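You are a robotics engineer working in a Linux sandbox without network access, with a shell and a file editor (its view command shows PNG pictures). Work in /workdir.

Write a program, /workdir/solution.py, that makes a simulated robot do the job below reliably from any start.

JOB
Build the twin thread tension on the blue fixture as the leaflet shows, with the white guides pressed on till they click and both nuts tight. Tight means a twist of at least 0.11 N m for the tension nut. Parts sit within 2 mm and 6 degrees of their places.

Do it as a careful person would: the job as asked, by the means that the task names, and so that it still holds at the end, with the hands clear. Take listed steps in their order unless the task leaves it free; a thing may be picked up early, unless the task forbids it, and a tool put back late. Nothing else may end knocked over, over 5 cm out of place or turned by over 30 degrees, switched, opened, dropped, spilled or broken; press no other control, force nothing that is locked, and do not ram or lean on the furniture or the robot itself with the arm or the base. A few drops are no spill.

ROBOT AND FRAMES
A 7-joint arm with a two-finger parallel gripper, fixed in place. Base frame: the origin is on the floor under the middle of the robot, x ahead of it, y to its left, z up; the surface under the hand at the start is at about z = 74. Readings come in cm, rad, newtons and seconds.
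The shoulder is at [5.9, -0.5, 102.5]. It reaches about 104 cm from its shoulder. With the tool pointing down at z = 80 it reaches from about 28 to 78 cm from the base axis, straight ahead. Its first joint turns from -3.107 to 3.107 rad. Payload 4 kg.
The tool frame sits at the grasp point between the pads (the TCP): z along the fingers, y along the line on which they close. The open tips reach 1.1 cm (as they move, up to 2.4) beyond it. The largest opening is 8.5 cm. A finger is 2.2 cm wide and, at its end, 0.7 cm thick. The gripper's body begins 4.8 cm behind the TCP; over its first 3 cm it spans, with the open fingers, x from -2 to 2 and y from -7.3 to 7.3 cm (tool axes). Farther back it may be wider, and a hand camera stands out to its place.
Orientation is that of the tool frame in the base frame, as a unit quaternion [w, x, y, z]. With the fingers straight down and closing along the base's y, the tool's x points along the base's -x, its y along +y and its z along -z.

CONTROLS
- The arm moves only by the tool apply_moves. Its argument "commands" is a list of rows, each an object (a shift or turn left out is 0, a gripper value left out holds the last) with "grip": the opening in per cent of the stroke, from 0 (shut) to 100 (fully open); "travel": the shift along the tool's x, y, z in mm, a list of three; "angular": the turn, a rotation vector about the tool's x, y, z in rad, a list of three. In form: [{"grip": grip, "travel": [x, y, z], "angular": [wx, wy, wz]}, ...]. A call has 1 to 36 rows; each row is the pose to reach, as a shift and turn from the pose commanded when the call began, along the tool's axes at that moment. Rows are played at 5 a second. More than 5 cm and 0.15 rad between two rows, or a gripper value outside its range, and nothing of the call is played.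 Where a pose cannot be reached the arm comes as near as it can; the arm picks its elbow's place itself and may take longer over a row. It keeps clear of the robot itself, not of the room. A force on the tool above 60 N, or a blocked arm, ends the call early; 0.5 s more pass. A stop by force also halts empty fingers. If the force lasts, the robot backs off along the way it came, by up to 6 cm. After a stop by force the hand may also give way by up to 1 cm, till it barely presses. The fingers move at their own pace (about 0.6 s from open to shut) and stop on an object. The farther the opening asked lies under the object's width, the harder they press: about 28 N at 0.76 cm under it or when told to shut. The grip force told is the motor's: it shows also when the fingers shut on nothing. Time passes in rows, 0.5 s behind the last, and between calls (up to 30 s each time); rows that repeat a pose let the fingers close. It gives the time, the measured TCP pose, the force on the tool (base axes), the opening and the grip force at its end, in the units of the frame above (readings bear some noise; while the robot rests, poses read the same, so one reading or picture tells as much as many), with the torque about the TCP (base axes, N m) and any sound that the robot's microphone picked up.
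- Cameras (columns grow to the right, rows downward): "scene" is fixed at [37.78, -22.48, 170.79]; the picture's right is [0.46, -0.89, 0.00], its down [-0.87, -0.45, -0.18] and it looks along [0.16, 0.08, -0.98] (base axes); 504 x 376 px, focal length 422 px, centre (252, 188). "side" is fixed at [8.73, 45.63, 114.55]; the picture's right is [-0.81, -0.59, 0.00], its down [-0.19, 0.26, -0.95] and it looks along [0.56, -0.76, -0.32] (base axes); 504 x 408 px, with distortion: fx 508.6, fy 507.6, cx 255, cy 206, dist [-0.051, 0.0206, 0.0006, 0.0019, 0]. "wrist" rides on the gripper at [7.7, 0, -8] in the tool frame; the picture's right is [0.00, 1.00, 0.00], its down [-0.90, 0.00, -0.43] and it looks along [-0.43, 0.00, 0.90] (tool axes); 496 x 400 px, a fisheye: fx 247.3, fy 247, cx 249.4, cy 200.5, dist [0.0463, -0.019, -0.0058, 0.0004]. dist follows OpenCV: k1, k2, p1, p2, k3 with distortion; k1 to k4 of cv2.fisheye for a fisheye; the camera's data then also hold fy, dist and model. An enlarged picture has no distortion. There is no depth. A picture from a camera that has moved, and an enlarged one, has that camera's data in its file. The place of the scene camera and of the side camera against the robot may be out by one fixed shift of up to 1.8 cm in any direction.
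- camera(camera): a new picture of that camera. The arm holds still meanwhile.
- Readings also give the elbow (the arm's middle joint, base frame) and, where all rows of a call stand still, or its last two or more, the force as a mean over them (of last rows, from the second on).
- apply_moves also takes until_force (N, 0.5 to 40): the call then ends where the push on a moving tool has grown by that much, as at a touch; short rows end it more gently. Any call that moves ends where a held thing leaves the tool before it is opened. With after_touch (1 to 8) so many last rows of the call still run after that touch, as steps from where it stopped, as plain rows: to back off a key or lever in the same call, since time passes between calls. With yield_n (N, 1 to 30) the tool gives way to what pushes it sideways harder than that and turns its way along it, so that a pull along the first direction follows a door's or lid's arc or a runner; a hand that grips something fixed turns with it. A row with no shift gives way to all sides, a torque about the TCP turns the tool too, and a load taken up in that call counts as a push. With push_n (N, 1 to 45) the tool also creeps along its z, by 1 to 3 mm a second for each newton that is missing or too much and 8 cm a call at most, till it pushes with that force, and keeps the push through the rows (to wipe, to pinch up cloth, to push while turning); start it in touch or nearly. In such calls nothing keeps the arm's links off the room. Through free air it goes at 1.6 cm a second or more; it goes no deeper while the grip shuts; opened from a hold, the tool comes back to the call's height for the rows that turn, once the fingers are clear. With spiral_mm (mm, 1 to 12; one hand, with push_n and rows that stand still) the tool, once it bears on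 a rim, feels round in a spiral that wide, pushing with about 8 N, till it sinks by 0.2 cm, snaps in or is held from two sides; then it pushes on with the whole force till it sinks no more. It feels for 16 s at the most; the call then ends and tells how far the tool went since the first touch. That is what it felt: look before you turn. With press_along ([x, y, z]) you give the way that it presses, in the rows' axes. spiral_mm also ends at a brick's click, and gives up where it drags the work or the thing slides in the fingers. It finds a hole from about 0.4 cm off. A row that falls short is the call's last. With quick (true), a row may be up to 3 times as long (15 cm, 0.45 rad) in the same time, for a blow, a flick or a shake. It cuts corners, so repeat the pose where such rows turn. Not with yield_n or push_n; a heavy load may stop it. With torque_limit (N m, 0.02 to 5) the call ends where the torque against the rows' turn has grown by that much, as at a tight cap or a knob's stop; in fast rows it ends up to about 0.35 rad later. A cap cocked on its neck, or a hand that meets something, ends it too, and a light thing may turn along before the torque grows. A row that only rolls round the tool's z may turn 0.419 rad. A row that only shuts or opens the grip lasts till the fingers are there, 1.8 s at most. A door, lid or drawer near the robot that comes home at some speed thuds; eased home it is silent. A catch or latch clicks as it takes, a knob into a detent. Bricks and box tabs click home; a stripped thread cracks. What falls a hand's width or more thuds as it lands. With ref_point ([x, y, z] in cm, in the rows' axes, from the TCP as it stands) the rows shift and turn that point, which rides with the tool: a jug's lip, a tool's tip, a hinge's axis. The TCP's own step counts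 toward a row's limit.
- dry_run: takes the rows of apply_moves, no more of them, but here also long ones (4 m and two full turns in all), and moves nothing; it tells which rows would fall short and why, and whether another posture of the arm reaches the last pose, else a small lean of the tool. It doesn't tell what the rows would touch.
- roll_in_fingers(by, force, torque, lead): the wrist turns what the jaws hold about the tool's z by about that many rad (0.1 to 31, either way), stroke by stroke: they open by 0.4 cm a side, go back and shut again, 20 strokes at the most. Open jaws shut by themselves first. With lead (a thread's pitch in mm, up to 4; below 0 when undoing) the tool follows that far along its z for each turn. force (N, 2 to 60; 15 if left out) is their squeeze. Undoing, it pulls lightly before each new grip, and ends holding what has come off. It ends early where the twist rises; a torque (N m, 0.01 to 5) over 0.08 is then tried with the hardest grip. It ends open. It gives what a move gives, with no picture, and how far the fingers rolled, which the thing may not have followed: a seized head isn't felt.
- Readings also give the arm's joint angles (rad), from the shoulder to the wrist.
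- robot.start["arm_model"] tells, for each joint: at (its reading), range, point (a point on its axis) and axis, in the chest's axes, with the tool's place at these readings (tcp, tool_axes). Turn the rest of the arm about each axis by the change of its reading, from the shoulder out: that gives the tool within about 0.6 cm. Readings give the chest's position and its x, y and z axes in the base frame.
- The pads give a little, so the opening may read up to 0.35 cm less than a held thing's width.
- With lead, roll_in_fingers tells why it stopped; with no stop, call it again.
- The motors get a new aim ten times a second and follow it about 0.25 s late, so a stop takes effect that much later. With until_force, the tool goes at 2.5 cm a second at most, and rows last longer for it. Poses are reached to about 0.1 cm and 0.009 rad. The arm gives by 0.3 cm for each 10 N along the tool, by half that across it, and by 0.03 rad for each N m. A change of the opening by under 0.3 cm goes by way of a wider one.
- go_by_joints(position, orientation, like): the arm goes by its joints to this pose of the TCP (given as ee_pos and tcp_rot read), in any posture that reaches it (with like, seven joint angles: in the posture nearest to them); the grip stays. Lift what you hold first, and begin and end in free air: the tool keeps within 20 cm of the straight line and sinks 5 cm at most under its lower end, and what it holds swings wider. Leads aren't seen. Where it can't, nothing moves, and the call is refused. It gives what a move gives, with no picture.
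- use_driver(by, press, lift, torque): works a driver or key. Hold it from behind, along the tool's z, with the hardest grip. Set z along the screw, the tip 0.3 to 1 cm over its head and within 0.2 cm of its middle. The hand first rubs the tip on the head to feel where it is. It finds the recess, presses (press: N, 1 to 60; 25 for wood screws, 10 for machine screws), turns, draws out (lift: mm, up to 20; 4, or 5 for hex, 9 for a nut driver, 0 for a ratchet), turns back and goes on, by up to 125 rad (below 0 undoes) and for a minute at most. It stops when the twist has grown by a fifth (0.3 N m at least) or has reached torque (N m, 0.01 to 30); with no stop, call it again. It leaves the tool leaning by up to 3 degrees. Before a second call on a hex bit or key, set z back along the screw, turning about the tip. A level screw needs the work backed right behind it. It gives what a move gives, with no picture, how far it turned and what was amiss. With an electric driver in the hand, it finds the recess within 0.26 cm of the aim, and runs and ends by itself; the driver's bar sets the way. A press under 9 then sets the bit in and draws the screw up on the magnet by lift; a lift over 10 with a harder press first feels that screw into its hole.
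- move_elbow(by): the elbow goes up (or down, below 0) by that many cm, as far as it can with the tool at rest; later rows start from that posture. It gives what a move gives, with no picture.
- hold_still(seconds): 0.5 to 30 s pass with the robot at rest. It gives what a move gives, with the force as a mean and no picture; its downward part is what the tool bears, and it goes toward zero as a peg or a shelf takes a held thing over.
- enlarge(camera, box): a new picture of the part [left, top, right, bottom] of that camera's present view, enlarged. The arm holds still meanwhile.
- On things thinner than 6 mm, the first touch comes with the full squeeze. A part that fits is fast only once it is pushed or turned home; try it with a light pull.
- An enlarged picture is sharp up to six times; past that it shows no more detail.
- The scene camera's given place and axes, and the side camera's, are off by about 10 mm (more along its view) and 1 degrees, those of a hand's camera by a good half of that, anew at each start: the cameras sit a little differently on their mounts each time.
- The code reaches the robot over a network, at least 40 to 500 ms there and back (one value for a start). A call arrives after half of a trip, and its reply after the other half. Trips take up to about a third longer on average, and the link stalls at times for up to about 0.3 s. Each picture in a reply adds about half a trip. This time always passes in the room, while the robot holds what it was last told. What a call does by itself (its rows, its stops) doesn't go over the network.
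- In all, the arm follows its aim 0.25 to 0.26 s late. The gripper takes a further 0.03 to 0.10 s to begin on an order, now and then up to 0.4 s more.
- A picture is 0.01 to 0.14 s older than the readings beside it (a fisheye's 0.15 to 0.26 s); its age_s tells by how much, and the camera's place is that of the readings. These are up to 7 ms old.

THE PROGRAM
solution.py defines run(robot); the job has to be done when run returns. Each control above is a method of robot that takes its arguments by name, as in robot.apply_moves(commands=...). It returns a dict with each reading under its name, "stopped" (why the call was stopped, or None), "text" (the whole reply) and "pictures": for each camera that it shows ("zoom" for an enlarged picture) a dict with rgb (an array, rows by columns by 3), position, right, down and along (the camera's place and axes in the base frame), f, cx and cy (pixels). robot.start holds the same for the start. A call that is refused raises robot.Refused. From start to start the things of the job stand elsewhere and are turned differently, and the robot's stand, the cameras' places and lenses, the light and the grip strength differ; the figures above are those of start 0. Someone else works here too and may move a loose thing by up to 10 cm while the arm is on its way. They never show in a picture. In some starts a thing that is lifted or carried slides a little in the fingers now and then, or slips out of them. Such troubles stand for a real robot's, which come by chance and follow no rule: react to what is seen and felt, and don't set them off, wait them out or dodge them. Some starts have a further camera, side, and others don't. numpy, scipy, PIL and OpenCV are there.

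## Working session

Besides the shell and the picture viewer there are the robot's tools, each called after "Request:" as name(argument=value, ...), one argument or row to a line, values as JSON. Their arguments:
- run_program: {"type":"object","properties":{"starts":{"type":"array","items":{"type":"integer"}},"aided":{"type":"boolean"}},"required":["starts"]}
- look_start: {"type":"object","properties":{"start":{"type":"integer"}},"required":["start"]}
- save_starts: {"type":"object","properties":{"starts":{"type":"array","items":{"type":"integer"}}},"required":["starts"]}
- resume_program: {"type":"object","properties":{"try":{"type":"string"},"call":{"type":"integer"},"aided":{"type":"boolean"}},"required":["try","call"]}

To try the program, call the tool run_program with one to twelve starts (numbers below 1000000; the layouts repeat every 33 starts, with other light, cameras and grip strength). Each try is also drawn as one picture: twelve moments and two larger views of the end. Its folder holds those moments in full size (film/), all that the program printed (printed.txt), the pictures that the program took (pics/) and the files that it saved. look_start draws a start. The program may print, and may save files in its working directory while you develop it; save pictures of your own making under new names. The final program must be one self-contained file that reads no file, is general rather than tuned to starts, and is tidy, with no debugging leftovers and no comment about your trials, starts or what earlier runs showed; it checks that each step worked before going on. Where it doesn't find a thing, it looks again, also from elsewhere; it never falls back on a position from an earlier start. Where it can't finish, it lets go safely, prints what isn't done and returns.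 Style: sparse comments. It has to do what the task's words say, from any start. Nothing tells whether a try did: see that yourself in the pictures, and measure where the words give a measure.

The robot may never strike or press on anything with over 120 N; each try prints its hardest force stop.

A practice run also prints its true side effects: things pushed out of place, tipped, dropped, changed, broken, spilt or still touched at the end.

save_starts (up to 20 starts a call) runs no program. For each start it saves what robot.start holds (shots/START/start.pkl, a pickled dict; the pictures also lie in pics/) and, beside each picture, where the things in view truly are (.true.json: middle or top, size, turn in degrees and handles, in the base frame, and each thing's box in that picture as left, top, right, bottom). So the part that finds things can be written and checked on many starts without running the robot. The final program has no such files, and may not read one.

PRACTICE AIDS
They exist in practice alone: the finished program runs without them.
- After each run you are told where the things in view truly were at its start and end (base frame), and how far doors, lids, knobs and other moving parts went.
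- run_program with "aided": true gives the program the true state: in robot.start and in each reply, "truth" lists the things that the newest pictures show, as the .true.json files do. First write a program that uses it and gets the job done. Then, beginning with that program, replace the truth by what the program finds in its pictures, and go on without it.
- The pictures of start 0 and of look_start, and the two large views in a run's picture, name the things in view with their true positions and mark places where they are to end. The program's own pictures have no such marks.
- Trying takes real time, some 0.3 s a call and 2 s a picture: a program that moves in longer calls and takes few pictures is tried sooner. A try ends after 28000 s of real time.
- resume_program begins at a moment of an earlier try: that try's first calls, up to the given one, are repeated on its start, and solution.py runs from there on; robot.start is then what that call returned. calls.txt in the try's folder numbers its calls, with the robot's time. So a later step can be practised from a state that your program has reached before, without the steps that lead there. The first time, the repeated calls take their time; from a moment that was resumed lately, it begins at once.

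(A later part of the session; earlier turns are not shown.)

Request:
run_program(
  starts=[0,1,2,3,4,5],
)

```text
start 0: the program ran to its end; ended at 1050 s after 501 calls; force stops 0; side effects: none; picture: runs/011_start0/film.png
truly, at the start (base frame, cm): felt washer middle [59.5, 6.7, 76.6], turned -104.0 degrees; felt washer middle [60.8, 12.1, 76.6], turned -104.0 degrees; tension disc middle [63.6, -0.1, 76.6], turned -104.0 degrees; tension disc middle [64.9, 5.4, 76.6], turned -104.0 degrees; tension disc middle [66.2, 10.8, 76.6], turned -104.0 degrees; tension disc middle [58.2, 1.2, 76.6], turned -104.0 degrees; spring cup middle [52.9, -38.9, 76.6], turned -109.0 degrees; spring cup middle [54.8, -33.6, 76.6], turned -109.0 degrees; tension spring middle [56.4, -46.1, 77.1], turned -109.0 degrees; tension spring middle [58.2, -40.8, 77.1], turned -109.0 degrees; stop washer middle [60.1, -35.5, 76.5], turned -109.0 degrees; stop washer middle [51.1, -44.2, 76.5], turned -109.0 degrees; thread guide middle [49.0, 6.6, 74.9], turned -50.0 degrees; thread guide middle [49.6, 0.3, 74.9], turned -4.0 degrees; thread guide middle [67.3, -16.5, 74.9], turned -156.0 degrees; tension nut middle [63.5, -42.6, 77.1], turned -109.0 degrees
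truly, at the end (base frame, cm): felt washer middle [57.2, -18.1, 77.6], turned -132.0 degrees; felt washer middle [57.2, -11.9, 77.6], turned -133.0 degrees; tension disc middle [57.2, -18.1, 77.9], turned -122.0 degrees; tension disc middle [57.2, -18.1, 78.2], turned -122.0 degrees; tension disc middle [57.2, -11.9, 78.2], turned -131.0 degrees; tension disc middle [57.2, -11.9, 77.9], turned -121.0 degrees; spring cup middle [57.2, -11.9, 78.6], turned -79.0 degrees; spring cup middle [57.2, -18.1, 78.6], turned -103.0 degrees; tension spring middle [57.2, -11.9, 79.5], turned -96.0 degrees; tension spring middle [57.2, -18.1, 79.5], turned -83.0 degrees; stop washer middle [57.2, -18.1, 80.4], turned -102.0 degrees; stop washer middle [57.2, -11.9, 80.4], turned -75.0 degrees; thread guide middle [54.4, -8.8, 78.3], turned -69.0 degrees; thread guide middle [54.4, -15.0, 78.3], turned -20.0 degrees; thread guide middle [54.4, -21.2, 78.3], turned -165.0 degrees; tension nut middle [57.2, -11.9, 81.2], turned -92.0 degrees
The twin thread tension is built.

start 1: the program ran to its end; ended at 1115 s after 511 calls; force stops 0; side effects: none; picture: runs/011_start1/film.png
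truly, at the start (base frame, cm): felt washer middle [54.2, 11.8, 76.6], turned -107.0 degrees; felt washer middle [55.9, 17.2, 76.6], turned -107.0 degrees; tension disc middle [57.9, 4.8, 76.6], turned -107.0 degrees; tension disc middle [59.6, 10.2, 76.6], turned -107.0 degrees; tension disc middle [61.2, 15.5, 76.6], turned -107.0 degrees; tension disc middle [52.6, 6.5, 76.6], turned -107.0 degrees; spring cup middle [58.7, -35.5, 76.6], turned -110.0 degrees; spring cup middle [60.6, -30.3, 76.6], turned -110.0 degrees; tension spring middle [62.0, -42.7, 77.1], turned -110.0 degrees; tension spring middle [63.9, -37.5, 77.1], turned -110.0 degrees; stop washer middle [65.9, -32.2, 76.5], turned -110.0 degrees; stop washer middle [56.7, -40.8, 76.5], turned -110.0 degrees; thread guide middle [66.0, -10.5, 74.9], turned 126.0 degrees; thread guide middle [67.0, -15.9, 74.9], turned -104.0 degrees; thread guide middle [59.8, 23.9, 74.9], turned 123.0 degrees; tension nut middle [69.2, -39.4, 77.1], turned -110.0 degrees
truly, at the end (base frame, cm): felt washer middle [57.2, -13.1, 77.6], turned -134.0 degrees; felt washer middle [57.2, -6.9, 77.6], turned -135.0 degrees; tension disc middle [57.2, -13.1, 77.9], turned -132.0 degrees; tension disc middle [57.2, -13.1, 78.2], turned -137.0 degrees; tension disc middle [57.2, -6.9, 78.2], turned -125.0 degrees; tension disc middle [57.2, -6.9, 77.9], turned -131.0 degrees; spring cup middle [57.2, -6.9, 78.6], turned -92.0 degrees; spring cup middle [57.2, -13.1, 78.6], turned -101.0 degrees; tension spring middle [57.2, -6.9, 79.5], turned -89.0 degrees; tension spring middle [57.2, -13.1, 79.5], turned -99.0 degrees; stop washer middle [57.1, -13.1, 80.4], turned -100.0 degrees; stop washer middle [57.2, -6.9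, 80.4], turned -82.0 degrees; thread guide middle [54.4, -10.0, 78.3], turned 125.0 degrees; thread guide middle [54.4, -16.2, 78.3], turned -107.0 degrees; thread guide middle [54.4, -3.8, 78.3], turned 95.0 degrees; tension nut middle [57.2, -6.9, 81.2], turned -92.0 degrees
The twin thread tension is built.

start 2: the program ran to its end; ended at 976 s after 448 calls; force stops 0; side effects: none; picture: runs/011_start2/film.png
truly, at the start (base frame, cm): felt washer middle [56.7, 14.0, 76.6], turned -96.0 degrees; felt washer middle [57.3, 19.6, 76.6], turned -96.0 degrees; tension disc middle [61.6, 7.8, 76.6], turned -96.0 degrees; tension disc middle [62.2, 13.4, 76.6], turned -96.0 degrees; tension disc middle [62.8, 19.0, 76.6], turned -96.0 degrees; tension disc middle [56.1, 8.5, 76.6], turned -96.0 degrees; spring cup middle [56.3, -32.4, 76.6], turned -119.0 degrees; spring cup middle [59.0, -27.5, 76.6], turned -119.0 degrees; tension spring middle [58.5, -40.0, 77.1], turned -119.0 degrees; tension spring middle [61.2, -35.1, 77.1], turned -119.0 degrees; stop washer middle [63.9, -30.2, 76.5], turned -119.0 degrees; stop washer middle [53.6, -37.3, 76.5], turned -119.0 degrees; thread guide middle [84.1, 16.2, 74.9], turned 73.0 degrees; thread guide middle [62.7, 26.5, 74.9], turned -5.0 degrees; thread guide middle [79.8, 5.0, 74.9], turned -126.0 degrees; tension nut middle [66.1, -37.8, 77.1], turned -119.0 degrees
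truly, at the end (base frame, cm): felt washer middle [62.2, -13.1, 77.6], turned -123.0 degrees; felt washer middle [62.2, -6.9, 77.6], turned -146.0 degrees; tension disc middle [62.2, -13.1, 77.9], turned -113.0 degrees; tension disc middle [62.2, -13.1, 78.2], turned -130.0 degrees; tension disc middle [62.2, -6.9, 78.2], turned -123.0 degrees; tension disc middle [62.2, -6.9, 77.9], turned -110.0 degrees; spring cup middle [62.2, -6.9, 78.6], turned -99.0 degrees; spring cup middle [62.2, -13.1, 78.6], turned -108.0 degrees; tension spring middle [62.2, -6.9, 79.5], turned -99.0 degrees; tension spring middle [62.2, -13.1, 79.5], turned -99.0 degrees; thread guide middle [59.4, -10.0, 78.3], turned 41.0 degrees; thread guide middle [59.4, -3.8, 78.3], turned -35.0 degrees; thread guide middle [59.4, -16.2, 78.3], turned -147.0 degrees; tension nut middle [62.2, -6.9, 81.2], turned -107.0 degrees; tension nut middle [62.2, -13.1, 81.2], turned -113.0 degrees; peg board middle [62.2, 13.4, 75.4], turned -96.0 degrees
The twin thread tension is built.

start 3: the program ran to its end; ended at 1174 s after 520 calls; force stops 0; side effects: none; picture: runs/011_start3/film.png
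truly, at the start (base frame, cm): felt washer middle [60.9, 2.7, 76.6], turned -89.0 degrees; felt washer middle [60.9, 8.3, 76.6], turned -89.0 degrees; tension disc middle [66.6, -2.9, 76.6], turned -89.0 degrees; tension disc middle [66.5, 2.7, 76.6], turned -89.0 degrees; tension disc middle [66.5, 8.3, 76.6], turned -89.0 degrees; tension disc middle [61.0, -2.9, 76.6], turned -89.0 degrees; spring cup middle [45.8, -45.1, 76.6], turned -93.0 degrees; spring cup middle [46.2, -39.5, 76.6], turned -93.0 degrees; tension spring middle [51.1, -51.1, 77.1], turned -93.0 degrees; tension spring middle [51.4, -45.5, 77.1], turned -93.0 degrees; stop washer middle [51.8, -39.9, 76.5], turned -93.0 degrees; stop washer middle [45.5, -50.7, 76.5], turned -93.0 degrees; thread guide middle [50.7, 12.7, 74.9], turned 160.0 degrees; thread guide middle [65.4, -19.5, 74.9], turned -165.0 degrees; thread guide middle [49.4, 5.1, 74.9], turned -171.0 degrees; tension nut middle [57.0, -45.8, 77.1], turned -93.0 degrees
truly, at the end (base frame, cm): felt washer middle [57.2, -23.1, 77.6], turned -120.0 degrees; felt washer middle [57.2, -16.9, 77.6], turned -106.0 degrees; tension disc middle [57.2, -16.9, 77.9], turned -104.0 degrees; tension disc middle [57.2, -23.1, 78.2], turned -109.0 degrees; tension disc middle [57.2, -16.9, 78.2], turned -120.0 degrees; tension disc middle [57.2, -23.1, 77.9], turned -109.0 degrees; spring cup middle [57.2, -16.9, 78.6], turned -68.0 degrees; spring cup middle [57.2, -23.2, 78.6], turned -73.0 degrees; tension spring middle [57.2, -16.9, 79.5], turned -65.0 degrees; tension spring middle [57.2, -23.1, 79.5], turned -73.0 degrees; stop washer middle [57.2, -23.1, 80.4], turned -73.0 degrees; stop washer middle [57.2, -16.9, 80.4],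 turned -67.0 degrees; thread guide middle [54.4, -13.8, 78.3], turned 127.0 degrees; thread guide middle [54.4, -26.2, 78.3], turned -174.0 degrees; thread guide middle [54.4, -20.0, 78.3], turned 160.0 degrees; tension nut middle [57.2, -16.9, 81.2], turned -77.0 degrees
The twin thread tension is built.

start 4: the program ran to its end; ended at 1048 s after 510 calls; force stops 0; side effects: none; picture: runs/011_start4/film.png
truly, at the start (base frame, cm): felt washer middle [59.8, 22.5, 76.6], turned -88.0 degrees; felt washer middle [59.6, 28.1, 76.6], turned -88.0 degrees; tension disc middle [65.5, 17.1, 76.6], turned -88.0 degrees; tension disc middle [65.4, 22.7, 76.6], turned -88.0 degrees; tension disc middle [65.2, 28.3, 76.6], turned -88.0 degrees; tension disc middle [59.9, 16.9, 76.6], turned -88.0 degrees; spring cup middle [55.9, -32.9, 76.6], turned -63.0 degrees; spring cup middle [53.3, -27.9, 76.6], turned -63.0 degrees; tension spring middle [63.4, -35.4, 77.1], turned -63.0 degrees; tension spring middle [60.8, -30.4, 77.1], turned -63.0 degrees; stop washer middle [58.3, -25.4, 76.5], turned -63.0 degrees; stop washer middle [58.4, -37.9, 76.5], turned -63.0 degrees; thread guide middle [49.3, 18.4, 74.9], turned 127.0 degrees; thread guide middle [52.7, 5.5, 74.9], turned 92.0 degrees; thread guide middle [74.7, 22.5, 74.9], turned -173.0 degrees; tension nut middle [65.8, -27.9, 77.1], turned -63.0 degrees
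truly, at the end (base frame, cm): felt washer middle [57.2, -8.1, 77.6], turned -121.0 degrees; felt washer middle [57.2, -1.9, 77.6], turned -123.0 degrees; tension disc middle [57.2, -1.9, 77.9], turned -103.0 degrees; tension disc middle [57.2, -8.1, 78.2], turned -119.0 degrees; tension disc middle [57.2, -1.9, 78.2], turned -118.0 degrees; tension disc middle [57.2, -8.1, 77.9], turned -118.0 degrees; spring cup middle [57.2, -1.9, 78.6], turned -22.0 degrees; spring cup middle [57.2, -8.1, 78.6], turned -36.0 degrees; tension spring middle [57.2, -1.9, 79.5], turned -22.0 degrees; tension spring middle [57.2, -8.1, 79.5], turned -30.0 degrees; thread guide middle [54.4, -5.0, 78.3], turned 98.0 degrees; thread guide middle [54.4, -11.2, 78.3], turned 131.0 degrees; thread guide middle [54.4, 1.2, 78.3], turned 162.0 degrees; tension nut middle [57.2, -1.9, 81.2], turned -49.0 degrees; tension nut middle [57.2, -8.1, 81.2], turned -57.0 degrees; peg board middle [65.2, 22.7, 75.4], turned -88.0 degrees
The twin thread tension is built.

start 5: the program ran to its end; ended at 1112 s after 586 calls; force stops 0; side effects: none; picture: runs/011_start5/film.png
truly, at the start (base frame, cm): felt washer middle [58.7, 14.0, 76.6], turned -90.0 degrees; felt washer middle [58.7, 19.6, 76.6], turned -90.0 degrees; tension disc middle [64.3, 8.4, 76.6], turned -90.0 degrees; tension disc middle [64.3, 14.0, 76.6], turned -90.0 degrees; tension disc middle [64.3, 19.6, 76.6], turned -90.0 degrees; tension disc middle [58.7, 8.4, 76.6], turned -90.0 degrees; spring cup middle [56.4, -39.1, 76.6], turned -75.0 degrees; spring cup middle [55.0, -33.7, 76.6], turned -75.0 degrees; tension spring middle [63.3, -43.1, 77.1], turned -75.0 degrees; tension spring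 middle [61.8, -37.7, 77.1], turned -75.0 degrees; stop washer middle [60.4, -32.3, 76.5], turned -75.0 degrees; stop washer middle [57.8, -44.5, 76.5], turned -75.0 degrees; thread guide middle [60.3, 2.6, 74.9], turned -51.0 degrees; thread guide middle [56.7, 26.1, 74.9], turned 25.0 degrees; thread guide middle [69.6, 0.8, 74.9], turned -5.0 degrees; tension nut middle [67.2, -36.3, 77.1], turned -75.0 degrees
truly, at the end (base frame, cm): felt washer middle [57.2, -13.1, 77.6], turned -118.0 degrees; felt washer middle [57.2, -6.9, 77.6], turned -105.0 degrees; tension disc middle [57.2, -6.9, 77.9], turned -104.0 degrees; tension disc middle [57.2, -13.1, 78.2], turned -113.0 degrees; tension disc middle [57.2, -6.9, 78.2], turned -115.0 degrees; tension disc middle [57.2, -13.1, 77.9], turned -108.0 degrees; spring cup middle [57.2, -6.9, 78.6], turned -45.0 degrees; spring cup middle [57.2, -13.1, 78.6], turned -55.0 degrees; tension spring middle [57.2, -6.9, 79.5], turned -42.0 degrees; tension spring middle [57.2, -13.1, 79.5], turned -57.0 degrees; thread guide middle [54.4, -16.2, 78.3], turned -14.0 degrees; thread guide middle [54.4, -3.8, 78.3], turned -7.0 degrees; thread guide middle [54.4, -10.0, 78.3], turned -17.0 degrees; tension nut middle [57.2, -6.9, 81.2], turned -58.0 degrees; tension nut middle [57.2, -13.1, 81.2], turned -68.0 degrees; peg board middle [64.3, 14.0, 75.4], turned -90.0 degrees
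The twin thread tension is built.
```

```bash
cd /workdir && cat runs/011_start0/notes.txt | cut -c1-260
```

```text
  30   31.8 calibrate [ 56.07 -15.44  74.     0.  ] -> [ 56.31 -15.    73.99  -0.  ] [ 0.32 -0.31  0.46 -0.    0.   -0.  ]
  37   43.2 identify . guide [49.49  0.33 75.25] -> (0.47 <guide [49.57  0.29 73.99] >) 
  39   44.6 identify . guide [48.89  6.63 75.25] -> (0.50 <guide [48.98  6.62 73.99] >) 
  41   46.0 identify . guide [ 67.34 -16.62  75.25] -> (0.41 <guide [ 67.48 -16.77  73.99] >) 
  41   46.0 scan [58.31  9.   73.99] guide 3 -> None t f f t t t g g g
  46   53.9 scan [ 58.3  -39.    73.99] guide 3 -> None t f f t t t g g g s s s s s s n n
  46   53.9 plan_grasp <guide [ 67.48 -16.77  73.99] > -> grasp(yaw 0.14 lean -0.00 [0.   0.   2.84] 2.27) 
  52   62.5       place_outline (0.59 [ 67.33 -16.5   73.99])
  52   62.5       polish (0.52 [ 67.3  -16.51  74.03])
  52   62.5 measure <guide [ 67.48 -16.77  73.99] > [ 67.48 -16.77  85.99] # 2.27 -> True 
  52   62.5 plan_grasp <guide [ 67.3  -16.51  74.03] > -> grasp(yaw 0.15 lean -0.00 [0.   0.   2.84] 2.27) 
  55   69.2       steer 1 mm [-0.47 -0.55 -1.3 ] [-0.27 -0.65 -0.5 ]
  56   71.4       steer 0 mm [ 0.8  -0.09  1.  ] [ 0.8  -0.09  1.  ]
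  58   74.2 pick <guide [ 67.48 -16.77  73.99] > -> True <guide [0.08 0.   2.94] > w 1.24
  61   77.3 measure_held  -> 0.86 <guide [0.05 0.01 2.94] >
  65   84.2       steer 3 mm [-2.82  1.71  3.01] [ 0.48 -0.29 -0.19]
  66   86.6 thread [ 54.4  -21.2   78.16] 0.45 -> None [ 54.39 -21.24  77.72] F [ 1.3  0.9 -0.5]
  67   89.0     apply_moves [ 54.46 -21.23  80.26] F [-3.2, 2.9, 5.9] w 1.24 heard: snap
  72   94.1       polish (0.71 [ 54.4  -21.2   77.35])
  72   94.1 seated guide [ 54.4  -21.2   77.39] -> <guide [ 54.4  -21.2   77.35] > 
  72   94.1 plan_grasp <guide [49.57  0.29 73.99] > -> grasp(yaw 0.42 lean -0.00 [0.   0.   2.84] 2.27) 
  78  101.2       place_outline (0.54 [49.59  0.29 73.99])
  78  101.2       polish (0.59 [49.58  0.29 73.99])
  78  101.2 measure <guide [49.57  0.29 73.99] > [49.57  0.29 85.99] # 2.27 -> True 
  78  101.2 plan_grasp <guide [49.58  0.29 73.99] > -> grasp(yaw 0.42 lean -0.00 [0.   0.   2.84] 2.27) 
  81  107.2       steer 1 mm [-0.85 -1.97  1.42] [0.05 0.43 0.32]
  83  110.4       steer 1 mm [-0.22  0.21 -1.48] [-0.16  0.32  0.42]
  85  113.3 pick <guide [49.57  0.29 73.99] > -> True <guide [-0.   -0.    2.88] > w 1.27
  88  116.7 measure_held  -> 0.86 <guide [-0.02  0.01  2.88] >
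  93  124.3       steer 4 mm [-0.3   0.95  3.1 ] [ 0.4  -0.35  0.1 ]
  94  126.9 thread [ 54.41 -15.    78.16] 0.45 -> None [ 54.38 -14.94  77.81] F [ 1.8 -1.9  1. ]
  95  129.5     apply_moves [ 54.37 -15.    80.22] F [0.2, 0.0, 5.7] w 1.27 heard: snap
 100  134.5       polish (0.59 [ 54.41 -15.01  77.28])
 100  134.5 seated guide [ 54.41 -15.    77.39] -> <guide [ 54.41 -15.01  77.28] > 
 100  134.5 plan_grasp <guide [48.98  6.62 73.99] > -> grasp(yaw 0.56 lean -0.00 [0.   0.   2.84] 2.27) 
 106  141.6       place_outline (0.55 [48.96  6.58 73.99])
 106  141.6       polish (0.57 [49.01  6.61 73.96])
 106  141.6 measure <guide [48.98  6.62 73.99] > [48.98  6.62 85.99] # 2.27 -> True 
 106  141.6 plan_grasp <guide [49.01  6.61 73.96] > -> grasp(yaw 0.56 lean -0.00 [0.   0.   2.84] 2.27) 
 108  146.6       steer 0 mm [-0.58  0.58  0.45] [-0.58  0.58  0.45]
 109  148.8       steer 0 mm [0.12 0.83 0.15] [0.12 0.83 0.15]
 111  151.6 pick <guide [48.98  6.62 73.99] > -> True <guide [ 0.05 -0.    2.85] > w 1.25
 114  154.9 measure_held  -> 0.87 <guide [0.05 0.   2.85] >
 117  160.8       steer 2 mm [-0.86  0.74  5.37] [-0.06 -0.16  0.47]
 118  163.4 thread [54.41 -8.8  78.16] 0.45 -> None [54.44 -8.8  77.54] F [-2.4 -0.9  1. ]
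 119  165.4     apply_moves [54.47 -8.79 80.2 ] F [-1.8, 0.0, 3.4] w 1.25 heard: snap
 124  170.5       polish (0.66 [54.41 -8.8  77.35])
 124  170.5 seated guide [54.41 -8.8  77.39] -> <guide [54.41 -8.8  77.35] > 
 124  170.5 plan_grasp <felt washer [59.44  6.66 76.39] > -> grasp(yaw 0.53 lean -0.00 [0.   0.   1.89] 3.04) 
 127  173.9       place_outline (0.82 [59.48  6.68 76.39])
 127  173.9 measure <felt washer [59.44  6.66 76.39] > [59.44  6.66 85.99] # 3.04 -> True 
 129  178.3       steer 1 mm [1.17 1.79 0.02] [ 0.61 -0.4   0.82]
 131  181.1       steer 1 mm [-0.04  1.05 -0.58] [0.46 0.25 0.52]
 133  184.3 pick <felt washer [59.44  6.66 76.39] > -> True <felt washer [0.05 0.   1.94] > w 2.08
 136  188.2 measure_held  -> 0.88 <felt washer [-0.01  0.    1.94] >
 138  191.9       steer 1 mm [-3.27  0.11  2.7 ] [-0.27  0.31  0.4 ]
 139  194.9 thread [ 57.2  -18.1   81.53] 0.60 -> None [ 57.23 -18.1   80.94] F [ 0.1 -0.2 -0.4]
 145  202.6       polish (0.51 [ 57.2  -18.1   77.35])
 145  202.6 seated felt washer [ 57.2  -18.1   77.39] -> <felt washer [ 57.2  -18.1   77.35] > 
 145  202.6 plan_grasp <felt washer [60.75 12.11 76.39] > -> grasp(yaw 0.63 lean -0.00 [0.   0.   1.89] 3.04) 
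 148  206.8       place_outline (0.80 [60.78 12.12 76.39])
 148  206.8 measure <felt washer [60.75 12.11 76.39] > [60.75 12.11 85.99] # 3.04 -> True 
 150  211.4       steer 1 mm [ 1.25 -1.24 -1.38] [-0.61  0.04 -0.08]
 151  213.2       steer 0 mm [0.55 0.56 0.32] [0.55 0.56 0.32]
 153  216.0 pick <felt washer [60.75 12.11 76.39] > -> True <felt washer [ 0.08 -0.    1.92] > w 2.04
 156  219.5 measure_held  -> 0.82 <felt washer [0.12 0.   1.92] >
 159  224.0       steer 2 mm [0.32 1.91 2.9 ] [ 0.42 -0.19  0.7 ]
 160  227.0 thread [ 57.21 -11.9   81.53] 0.60 -> None [ 57.18 -11.96  81.  ] F [-0.7 -0.2  0.6]
 166  234.8       polish (0.49 [ 57.21 -11.87  77.22])
 166  234.8 seated felt washer [ 57.21 -11.9   77.39] -> <felt washer [ 57.21 -11.87  77.22] > 
 166  234.8 plan_grasp <tension disc [63.6  -0.09 76.39] > -> grasp(yaw 0.41 lean -0.00 [0.   0.   1.89] 3.69) 
 169  237.9       place_outline (0.83 [63.62 -0.06 76.39])
 169  237.9 measure <tension disc [63.6  -0.09 76.39] > [63.6  -0.09 85.99] # 3.69 -> True 
 172  243.2       steer 2 mm [-2.91 -0.04 -1.18] [ 0.02  0.07 -0.28]
 175  247.0       steer 2 mm [0.69 0.66 1.72] [ 0.09  0.16 -0.78]
 177  249.8 pick <tension disc [63.6  -0.09 76.39] > -> True <tension disc [ 0.01 -0.    1.81] > w 2.82
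 180  253.3 measure_held  -> 0.85 <tension disc [0.02 0.01 1.81] >
 183  258.0       steer 2 mm [0.56 3.32 4.7 ] [ 0.2  -0.48  1.1 ]
 184  261.2 thread [ 57.2  -18.1   81.53] 0.60 -> None [ 57.14 -18.09  80.9 ] F [ 0.  -0.3 -0.3]
 190  268.6       polish (0.69 [ 57.2  -18.11  77.67])
 190  268.6 seated tension disc [ 57.2  -18.1   77.74] -> <tension disc [ 57.2  -18.11  77.67] > 
 190  268.6 plan_grasp <tension disc [58.15  1.22 76.39] > -> grasp(yaw 0.43 lean -0.00 [0.   0.   1.89] 3.69) 
 193  272.0       place_outline (0.82 [58.19  1.22 76.39])
 193  272.0 measure <tension disc [58.15  1.22 76.39] > [58.15  1.22 85.99] # 3.69 -> True 
 195  276.3       steer 1 mm [ 0.64 -0.16  1.42] [-0.66 -0.36 -0.08]
 197  279.1       steer 1 mm [-0.27 -0.26 -1.48] [-0.07  0.14 -0.18]
 199  282.0 pick <tension disc [58.15  1.22 76.39] > -> True <tension disc [-0.   -0.    1.87] > w 2.79
 202  284.9 measure_held  -> 0.83 <tension disc [0.02 0.01 1.87] >
 205  289.5       steer 2 mm [ 1.1  -0.56  2.4 ] [-0.3   0.24 -0.  ]
 206  292.5 thread [ 57.21 -11.9   81.53] 0.60 -> None [ 57.2  -11.94  80.96] F [-0.6 -0.2  0.6]
 207  294.4     apply_moves [ 57.21 -11.92  81.82] F [-1.1, -0.9, -0.8] w 2.79 stopped in row 6: the force on the tool changed by as much as was asked; the commanded pose now lies on the row's line, as far along as the tool got
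 212  299.0       polish (0.69 [ 57.21 -11.91  77.67])
 212  299.0 seated tension disc [ 57.21 -11.9   77.74] -> <tension disc [ 57.21 -11.91  77.67] > 
 212  299.0 plan_grasp <tension disc [64.91  5.36 76.39] > -> grasp(yaw 0.50 lean -0.00 [0.   0.   1.89] 3.69) 
 215  302.7       place_outline (0.84 [64.95  5.36 76.39])
 215  302.7 measure <tension disc [64.91  5.36 76.39] > [64.91  5.36 85.99] # 3.69 -> True 
 217  307.5       steer 1 mm [-0.02 -3.27 -2.58] [-0.22 -0.57 -0.18]
 219  310.3       steer 1 mm [-1.29 -0.08  1.22] [-0.95  0.03  0.62]
 221  313.1 pick <tension disc [64.91  5.36 76.39] > -> True <tension disc [-0.08 -0.    1.95] > w 2.74
 224  316.8 measure_held  -> 0.81 <tension disc [-0.1   0.01  1.95] >
 227  321.2       steer 2 mm [-0.33 -1.22  1.7 ] [ 0.31 -0.12  0.  ]
 228  324.3 thread [ 57.2  -18.1   81.53] 0.60 -> None [ 57.16 -18.07  81.12] F [ 0.6  0.2 -0.5]
 229  326.4     apply_moves [ 57.13 -18.07  81.9 ] F [0.5, 0.1, 0.9] w 2.74 stopped in row 8: the force on the tool changed by as much as was asked; the commanded pose now lies on the row's line, as far along as the tool got
 234  331.0       polish (0.69 [ 57.2  -18.14  77.99])
 234  331.0 seated tension disc [ 57.2  -18.1   78.07] -> <tension disc [ 57.2  -18.14  77.99] > 
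 234  331.0 plan_grasp <tension disc [66.22 10.8  76.39] > -> grasp(yaw 0.59 lean -0.00 [0.   0.   1.89] 3.69) 
 237  335.0       place_outline (0.82 [66.25 10.82 76.39])
 237  335.0 measure <tension disc [66.22 10.8  76.39] > [66.22 10.8  85.99] # 3.69 -> True 
 238  338.3       steer 0 mm [ 0.24 -0.4   0.92] [ 0.24 -0.4   0.92]
 240  341.1       steer 1 mm [0.34 1.8  0.72] [-0.26 -1.    0.32]
 242  343.9 pick <tension disc [66.22 10.8  76.39] > -> True <tension disc [-0.08  0.    1.92] > w 2.7
 245  347.4 measure_held  -> 0.82 <tension disc [-0.02  0.01  1.92] >
 249  353.0       steer 3 mm [-1.    0.21  1.9 ] [-0.1   0.21  0.8 ]
 250  356.2 thread [ 57.21 -11.9   81.53] 0.60 -> None [ 57.13 -11.92  80.84] F [0.8 0.2 0. ]
 256  363.4       polish (0.70 [ 57.21 -11.89  78.06])
 256  363.4 seated tension disc [ 57.21 -11.9   78.07] -> <tension disc [ 57.21 -11.89  78.06] > 
 256  363.4 plan_grasp <spring cup [ 54.77 -33.63  76.39] > -> grasp(yaw -0.20 lean -0.00 [0.   0.   1.94] 2.90) 
 259  367.2       place_outline (0.79 [ 54.77 -33.62  76.39])
 259  367.2 measure <spring cup [ 54.77 -33.63  76.39] > [ 54.77 -33.63  85.99] # 2.90 -> True 
 261  371.7       steer 1 mm [ 1.56 -1.44 -1.78] [ 0.32  0.17 -0.98]
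 263  374.5       steer 1 mm [0.05 1.01 2.22] [-0.55 -0.09 -0.08]
 265  377.3 pick <spring cup [ 54.77 -33.63  76.39] > -> True <spring cup [-0.05  0.    1.93] > w 1.96
 268  380.6 measure_held  -> 0.87 <spring cup [0.03 0.01 1.93] >
 271  385.1       steer 2 mm [-1.86 -0.23  0.9 ] [-0.11  0.15  0.5 ]
 272  388.1 thread [ 57.2  -18.1   81.53] 0.60 -> None [ 57.08 -18.08  80.83] F [-0.5  0.7 -0.3]
 278  395.0       polish (0.53 [ 57.2  -18.12  78.29])
 278  395.0 seated spring cup [ 57.2  -18.1   78.39] -> <spring cup [ 57.2  -18.12  78.29] > 
 278  395.0 plan_grasp <spring cup [ 52.92 -38.92  76.39] > -> grasp(yaw -0.28 lean -0.00 [0.   0.   1.94] 2.90) 
 281  399.4       place_outline (0.71 [ 52.92 -38.9   76.39])
 281  399.4 measure <spring cup [ 52.92 -38.92  76.39] > [ 52.92 -38.92  85.99] # 2.90 -> True 
 283  404.6       steer 1 mm [-2.07 -0.65 -1.48] [ 0.03  0.35 -0.38]
 284  406.6       steer 0 mm [-0.47 -0.55 -0.18] [-0.47 -0.55 -0.18]
 286  409.4 pick <spring cup [ 52.92 -38.92  76.39] > -> True <spring cup [-0.03  0.    1.92] > w 2.01
 289  413.1 measure_held  -> 0.92 <spring cup [0.   0.01 1.92] >
 291  416.7       steer 1 mm [0.82 1.72 1.5 ] [ 0.02  0.42 -0.7 ]
 292  419.5 thread [ 57.21 -11.9   81.53] 0.60 -> None [ 57.18 -11.88  80.95] F [-0.6 -0.4 -0.4]
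 293  421.7     apply_moves [ 57.2  -11.85  81.86] F [0.0, -1.2, 0.0] w 2.01 stopped in row 8: the force on the tool changed by as much as was asked; the commanded pose now lies on the row's line, as far along as the tool got
 298  426.2       polish (0.52 [ 57.21 -11.83  78.26])
 298  426.2 seated spring cup [ 57.21 -11.9   78.39] -> <spring cup [ 57.21 -11.83  78.26] > 
 298  426.2 plan_grasp <spring [ 58.15 -40.74  76.39] > -> grasp(yaw -0.26 lean -0.00 [0.   0.   1.94] 2.69) 
 301  430.4       place_outline (0.81 [ 58.21 -40.75  76.39])
 301  430.4 measure <spring [ 58.15 -40.74  76.39] > [ 58.15 -40.74  85.99] # 2.69 -> True 
 304  435.3       steer 2 mm [-0.86  2.79  0.52] [-0.23 -0.12  0.22]
 305  437.9       steer 0 mm [-0.07  0.74 -0.78] [-0.07  0.74 -0.78]
 307  440.8 pick <spring [ 58.15 -40.74  76.39] > -> True <spring [-0.03 -0.    1.86] > w 1.73
 310  444.3 measure_held  -> 0.78 <spring [ 0.07 -0.02  1.86] >
 312  447.9       steer 1 mm [0.01 0.35 1.21] [0.01 0.35 0.21]
 313  449.9     apply_moves [ 57.29 -18.07  83.41] F [-0.8, -0.3, 0.5] w 1.73 stopped in row 7: the force on the tool changed by as much as was asked; the commanded pose now lies on the row's line, as far along as the tool got
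 316  452.0 measure_held  -> 0.76 <spring [ 0.06 -0.02  1.86] >
 318  454.8       steer 1 mm [1.15 0.62 1.41] [-0.15 -0.08  0.01]
 319  456.8     apply_moves [ 57.27 -18.16  83.39] F [-1.3, -0.6, -0.2] w 1.73 stopped in row 7: the force on the tool changed by as much as was asked; the commanded pose now lies on the row's line, as far along as the tool got
 322  458.9 measure_held  -> 0.77 <spring [ 0.06 -0.02  1.86] >
 327  464.9       steer 4 mm [0.63 0.87 3.4 ] [ 0.03 -0.53  1.1 ]
 328  467.1     apply_moves [ 57.22 -18.11  83.34] F [0.3, 0.5, 0.0] w 1.73 stopped in row 8: the force on the tool changed by as much as was asked; the commanded pose now lies on the row's line, as far along as the tool got
 331  469.3 measure_held  -> 0.76 <spring [ 0.05 -0.03  1.86] >
 333  471.9       steer 1 mm [-0.24  0.87  2.11] [-0.04  0.07  0.71]
 334  474.1     apply_moves [ 57.29 -18.13  83.43] F [0.4, -0.2, 0.6] w 1.73 stopped in row 8: the force on the tool changed by as much as was asked; the commanded pose now lies on the row's line, as far along as the tool got
 337  476.2 measure_held  -> 0.77 <spring [ 0.05 -0.02  1.86] >
 342  482.0       steer 4 mm [0.11 0.93 2.41] [-0.29 -0.37 -0.59]
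 343  484.1     apply_moves [ 57.25 -18.09  83.38] F [-0.8, 0.4, 0.8] w 1.73 stopped in row 7: the force on the tool changed by as much as was asked; the commanded pose now lies on the row's line, as far along as the tool got
 346  486.2 measure_held  -> 0.78 <spring [ 0.06 -0.03  1.86] >
 348  489.0       steer 1 mm [-0.45 -0.13  2.91] [-0.35 -0.03  0.71]
 349  492.3     apply_moves [ 57.24 -18.11  82.76] F [-3.2, 0.2, 0.5] w 1.73 stopped in row 12: the force on the tool changed by as much as was asked; the commanded pose now lies on the row's line, as far along as the tool got
 349  492.3 thread [ 57.2  -18.1   81.53] 0.60 -> None [ 57.16 -18.13  80.9 ] F [-3.2  0.2  0.5]
 350  494.5     apply_moves [ 57.21 -18.06  81.83] F [-1.6, 0.3, 1.1] w 1.73 stopped in row 6: the force on the tool changed by as much as was asked; the commanded pose now lies on the row's line, as far along as the tool got
 355  499.0       polish (0.53 [ 57.2  -18.08  78.75])
 355  499.0 seated spring [ 57.2  -18.1   78.79] -> <spring [ 57.2  -18.08  78.75] > 
 355  499.0 plan_grasp <spring [ 56.3  -46.02  76.39] > -> grasp(yaw -0.33 lean -0.00 [0.   0.   1.94] 2.69) 
 358  503.0       place_outline (0.79 [ 56.36 -46.02  76.39])
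 358  503.0 measure <spring [ 56.3  -46.02  76.39] > [ 56.3  -46.02  85.99] # 2.69 -> True 
 361  508.1       steer 2 mm [-0.04  0.25 -1.28] [-0.1   0.35 -0.98]
 362  510.5       steer 0 mm [ 0.33 -0.06  0.72] [ 0.33 -0.06  0.72]
 364  513.3 pick <spring [ 56.3  -46.02  76.39] > -> True <spring [ 0.03 -0.    2.01] > w 1.78
 367  517.4 measure_held  -> 0.83 <spring [0.05 0.03 2.01] >
 373  524.9       steer 5 mm [-1.01  0.21  3.3 ] [ 0.59  0.01 -0.  ]
 374  526.9     apply_moves [ 57.22 -11.97  83.52] F [-1.2, 1.1, -0.9] w 1.78 stopped in row 7: the force on the tool changed by as much as was asked; the commanded pose now lies on the row's line, as far along as the tool got
 377  529.1 measure_held  -> 0.84 <spring [0.04 0.02 2.01] >
 382  534.9       steer 4 mm [-0.69  0.93  1.  ] [-0.59  0.13  0.6 ]
 383  537.9 thread [ 57.21 -11.9   81.53] 0.60 -> None [ 57.13 -11.91  80.97] F [ 0.6 -0.3  1. ]
 384  540.0     apply_moves [ 57.22 -11.95  81.97] F [-0.1, 1.3, 0.8] w 1.78 stopped in row 7: the force on the tool changed by as much as was asked; the commanded pose now lies on the row's line, as far along as the tool got
 389  544.5       polish (0.57 [ 57.21 -11.88  78.87])
 389  544.5 seated spring [ 57.21 -11.9   78.79] -> <spring [ 57.21 -11.88  78.87] > 
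 389  544.5 plan_grasp <stop washer [ 60.   -35.48  76.39] > -> grasp(yaw -0.17 lean -0.00 [0.   0.   1.89] 2.62) 
 392  548.3       place_outline (0.88 [ 60.03 -35.45  76.39])
 392  548.3 measure <stop washer [ 60.   -35.48  76.39] > [ 60.   -35.48  85.99] # 2.62 -> True 
 394  552.9       steer 1 mm [ 0.64  2.08 -0.98] [0.38 0.47 0.72]
 395  554.7       steer 0 mm [-0.28  0.77 -0.28] [-0.28  0.77 -0.28]
 397  557.5 pick <stop washer [ 60.   -35.48  76.39] > -> True <stop washer [-0.04 -0.    1.86] > w 1.64
 400  560.8 measure_held  -> 0.84 <stop washer [-0.07  0.01  1.86] >
 403  565.4       steer 2 mm [1.25 1.16 0.1 ] [-0.25  0.26 -0.  ]
 404  568.5 thread [ 57.2  -18.1   81.53] 0.60 -> None [ 57.16 -18.11  80.95] F [ 0.8  0.7 -0.3]
 409  573.0       polish (0.62 [ 57.2  -18.13  80.12])
 409  573.0 seated stop washer [ 57.2  -18.1   80.19] -> <stop washer [ 57.2  -18.13  80.12] > 
 409  573.0 plan_grasp <stop washer [ 51.05 -44.17  76.39] > -> grasp(yaw -0.37 lean -0.00 [0.   0.   1.89] 2.62) 
 412  577.0       place_outline (0.88 [ 51.06 -44.2   76.39])
 412  577.0 measure <stop washer [ 51.05 -44.17  76.39] > [ 51.05 -44.17  85.99] # 2.62 -> True 
 414  581.5       steer 1 mm [-3.8   0.63 -0.38] [ 1.   -0.21  0.42]
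 416  584.3       steer 1 mm [ 1.91  0.16 -0.08] [ 0.15 -0.25 -0.28]
 418  587.1 pick <stop washer [ 51.05 -44.17  76.39] > -> True <stop washer [0.02 0.   1.86] > w 1.7
 421  591.2 measure_held  -> 0.87 <stop washer [0.01 0.   1.86] >
 427  598.9       steer 5 mm [ 1.47 -0.05  3.1 ] [ 0.57 -0.05  0.2 ]
 428  600.6     apply_moves [ 57.3  -11.89  83.41] F [-0.4, 0.3, -0.1] w 1.7 stopped in row 6: the force on the tool changed by as much as was asked; the commanded pose now lies on the row's line, as far along as the tool got
 431  602.7 measure_held  -> 0.88 <stop washer [0.01 0.01 1.86] >
 433  605.5       steer 1 mm [0.26 0.14 1.5 ] [0.16 0.04 0.2 ]
 434  608.5 thread [ 57.21 -11.9   81.53] 0.60 -> None [ 57.14 -11.97  80.99] F [ 0.8 -0.6  0.1]
 440  613.9       polish (0.62 [ 57.21 -11.87  80.08])
 440  613.9 seated stop washer [ 57.21 -11.9   80.19] -> <stop washer [ 57.21 -11.87  80.08] > 
 440  613.9 plan_grasp <nut [ 65.3  -37.31  76.39] > -> grasp(yaw -0.15 lean 0.12 [0.08 0.   2.14] 3.07) 
 443  618.0       place_outline (0.79 [ 65.33 -37.28  76.39])
 443  618.0 measure <nut [ 65.3  -37.31  76.39] > [ 65.13 -37.29  85.99] # 3.07 -> True 
 446  622.6       steer 2 mm [0.24 0.55 2.07] [-0.02 -0.76 -0.13]
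 447  625.0       steer 0 mm [0.16 0.07 0.48] [0.16 0.07 0.48]
 449  627.9 pick <nut [ 65.3  -37.31  76.39] > -> True <nut [ 0.1  -0.    2.19] [-0.12 -0.   -0.99]> w 2.16
 452  631.3 measure_held  -> 0.94 <nut [ 0.08 -0.01  2.19] [-0.12 -0.   -0.99]>
 455  635.9       steer 2 mm [ 0.07 -2.22  3.32] [ 0.07 -0.02 -0.08]
 456  638.7     apply_moves [ 57.   -18.12  83.25] F [-0.3, -0.8, 1.3] w 2.16 stopped in row 11: the force on the tool changed by as much as was asked; the commanded pose now lies on the row's line, as far along as the tool got
 456  638.7 thread [ 57.2  -18.1   81.53] 0.60 -> None [ 57.18 -18.12  81.07] F [-0.3 -0.8  1.3]
 460  642.7       steer 2 mm [-0.85 -0.65  0.1 ] [-0.15 -0.35  0.1 ]
 461  713.5     roll_in_fingers [ 57.29 -18.18  82.88] F [-0.3, 0.2, 0.0] w 3.18 fingers rolled: 16.406 strokes: 6
 462  782.2     roll_in_fingers [ 57.18 -18.05  82.62] F [0.3, -0.1, -0.3] w 3.14 fingers rolled: 15.708 strokes: 6
 463  818.9     roll_in_fingers [ 57.17 -18.11  82.55] F [0.4, 0.5, 0.2] w 3.14 fingers rolled: 5.62 strokes: 4 stopped: the twist at the wrist rose to the torque asked for
 468  828.3       polish (0.82 [ 57.2  -18.1   80.42])
 468  828.3 seated nut [ 57.2  -18.1   80.49] -> <nut [ 57.2  -18.1   80.42] > 
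 468  828.3 plan_grasp <nut [ 63.47 -42.6   76.39] > -> grasp(yaw -0.23 lean 0.12 [0.08 0.   2.14] 3.07) 
 471  832.1       place_outline (0.78 [ 63.53 -42.59  76.39])
 471  832.1 measure <nut [ 63.47 -42.6   76.39] > [ 63.3  -42.56  85.99] # 3.07 -> True 
 473  836.2       steer 1 mm [-1.02 -2.72  1.28] [0.02 0.07 1.08]
 475  839.6       steer 1 mm [-0.69  0.44 -1.63] [-0.03 -0.5   0.96]
 477  842.5 pick <nut [ 63.47 -42.6   76.39] > -> True <nut [0.1  0.   2.23] [-0.11 -0.   -0.99]> w 2.09
 480  846.5 measure_held  -> 0.90 <nut [0.12 0.03 2.23] [-0.11 -0.   -0.99]>
 486  854.0       steer 5 mm [ 0.87 -0.42 -0.42] [0.02 0.29 0.98]
 487  857.7     apply_moves [ 57.04 -11.95  83.27] F [1.3, -0.9, 0.7] w 2.09 stopped in row 13: the force on the tool changed by as much as was asked; the commanded pose now lies on the row's line, as far along as the tool got
 487  857.7 thread [ 57.21 -11.9   81.53] 0.60 -> None [ 57.17 -11.89  81.04] F [ 1.3 -0.9  0.7]
 492  862.7       steer 3 mm [-0.2  -0.58 -0.56] [ 0.2   0.32 -0.56]
 493  932.7     roll_in_fingers [ 57.17 -11.9   82.88] F [0.8, -0.8, -0.6] w 3.16 fingers rolled: 16.406 strokes: 6
 494 1001.7     roll_in_fingers [ 57.18 -11.92  82.66] F [0.5, 0.2, -0.2] w 3.16 fingers rolled: 15.708 strokes: 6
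 495 1038.5     roll_in_fingers [ 57.22 -11.94  82.55] F [0.3, -0.3, 0.3] w 3.16 fingers rolled: 5.166 strokes: 4 stopped: the twist at the wrist rose to the torque asked for
 500 1048.1       polish (0.80 [ 57.21 -11.92  80.45])
 500 1048.1 seated nut [ 57.21 -11.9   80.49] -> <nut [ 57.21 -11.92  80.45] > 
```

View /workdir/runs/011_start0/film.png

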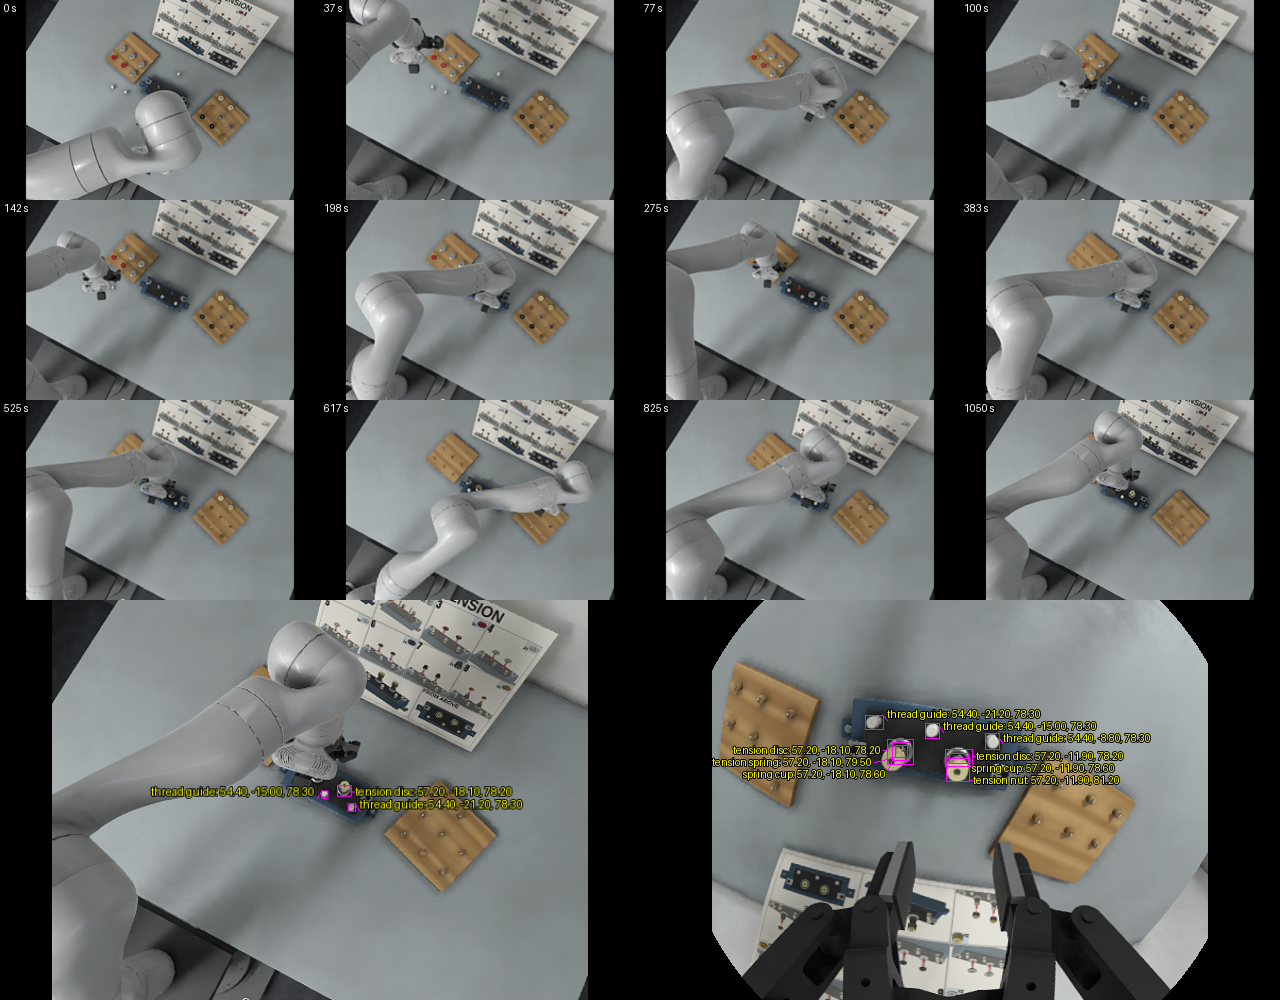

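```bash
cd /workdir && cat > summ.py <<'E'
import sys,re,glob
for d in sys.argv[1:]:
    L=open(d+'/notes.txt').read().splitlines()
    print('==',d,len(L), L[-1][:11])
    tries=0; out=[]; prevpick=None
    for l in L:
        b=l[12:]
        if b.startswith('measure_held'):
            tries+=1
            m=re.search(r'-> ([\d.]+) <[a-z ]+\[([^\]]*)\]',b)
            if m:
                f=[float(x) for x in m.group(2).split()]
                if prevpick and (abs(f[0]-prevpick[0])>.13 or abs(f[2]-prevpick[2])>.1 or float(m.group(1))<.7): print('  HELD',l[:140],'was',prevpick)
                prevpick=f
        if b.startswith('pick'):
            m=re.search(r'True <[a-z ]+\[([^\]]*)\]',b)
            prevpick=[float(x) for x in m.group(1).split()] if m else None
            if not m: print('  ',l[:200])
        if b.startswith('thread'):
            out.append(tries); tries=0
        if '!!' in b or '-> False' in b or '-> None' in b and b.startswith('seated') or 'Traceback' in b: print('  ',l[:220])
        if b.startswith('    ') and not b.startswith('      '):
            t=re.sub(r'^.*? w [\d.]+ ','',b)
            if not (t.startswith('stopped in row') and 'changed by as much' in t and 'heard' not in t or t=='heard: snap' or t.startswith('fingers rolled') and 'heard' not in t or 'heard: snap' in t): print('  ',l[:300])
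    print('   tries',out)
E
python3 summ.py runs/011_start?
```

```text
== runs/011_start0 239  500 1048.1
   tries [1, 1, 1, 1, 1, 1, 1, 1, 1, 1, 1, 6, 2, 1, 2, 1, 1]
== runs/011_start1 235  510 1112.7
   tries [3, 1, 2, 1, 2, 1, 1, 1, 1, 2, 1, 3, 1, 1, 1, 1, 1]
== runs/011_start2 224  447  974.2
  HELD   94  124.0 measure_held  -> 0.68 <guide [0.33 0.03 2.89] [-0.36 -0.   -0.93]> was [0.33, -0.0, 2.89]
  HELD  383  541.9 measure_held  -> 0.92 <stop washer [-0.15  0.03  1.89] > was [0.01, -0.0, 1.89]
   tries [2, 1, 1, 1, 1, 1, 1, 2, 1, 1, 2, 1, 2, 1, 1, 1, 1]
== runs/011_start3 251  519 1171.8
  HELD  383  608.5 measure_held  -> 0.83 <spring [ 0.19 -0.04  1.9 ] > was [0.01, -0.0, 1.9]
   tries [1, 2, 1, 1, 3, 1, 1, 3, 1, 1, 1, 3, 4, 1, 1, 3, 1]
== runs/011_start4 243  509 1046.0
  HELD   61   75.8 measure_held  -> 0.66 <guide [-0.1  -0.01  3.13] [-0.35  0.01 -0.94]> was [-0.13, 0.0, 3.13]
  HELD  141  198.3 measure_held  -> 0.68 <felt washer [-0.08  0.01  1.88] > was [0.04, 0.0, 1.88]
  HELD  332  468.9 measure_held  -> 0.77 <spring [0.16 0.   1.97] > was [0.02, 0.0, 1.97]
   tries [1, 1, 2, 1, 1, 1, 2, 1, 1, 1, 2, 3, 1, 3, 3, 1, 1]
== runs/011_start5 259  585 1111.0
  HELD   91  113.7 measure_held  -> 0.72 <guide [-0.13  0.    3.07] > was [-0.05, 0.0, 2.77]
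   tries [1, 1, 1, 2, 3, 1, 2, 1, 1, 2, 2, 4, 1, 1, 3, 1, 4]
```

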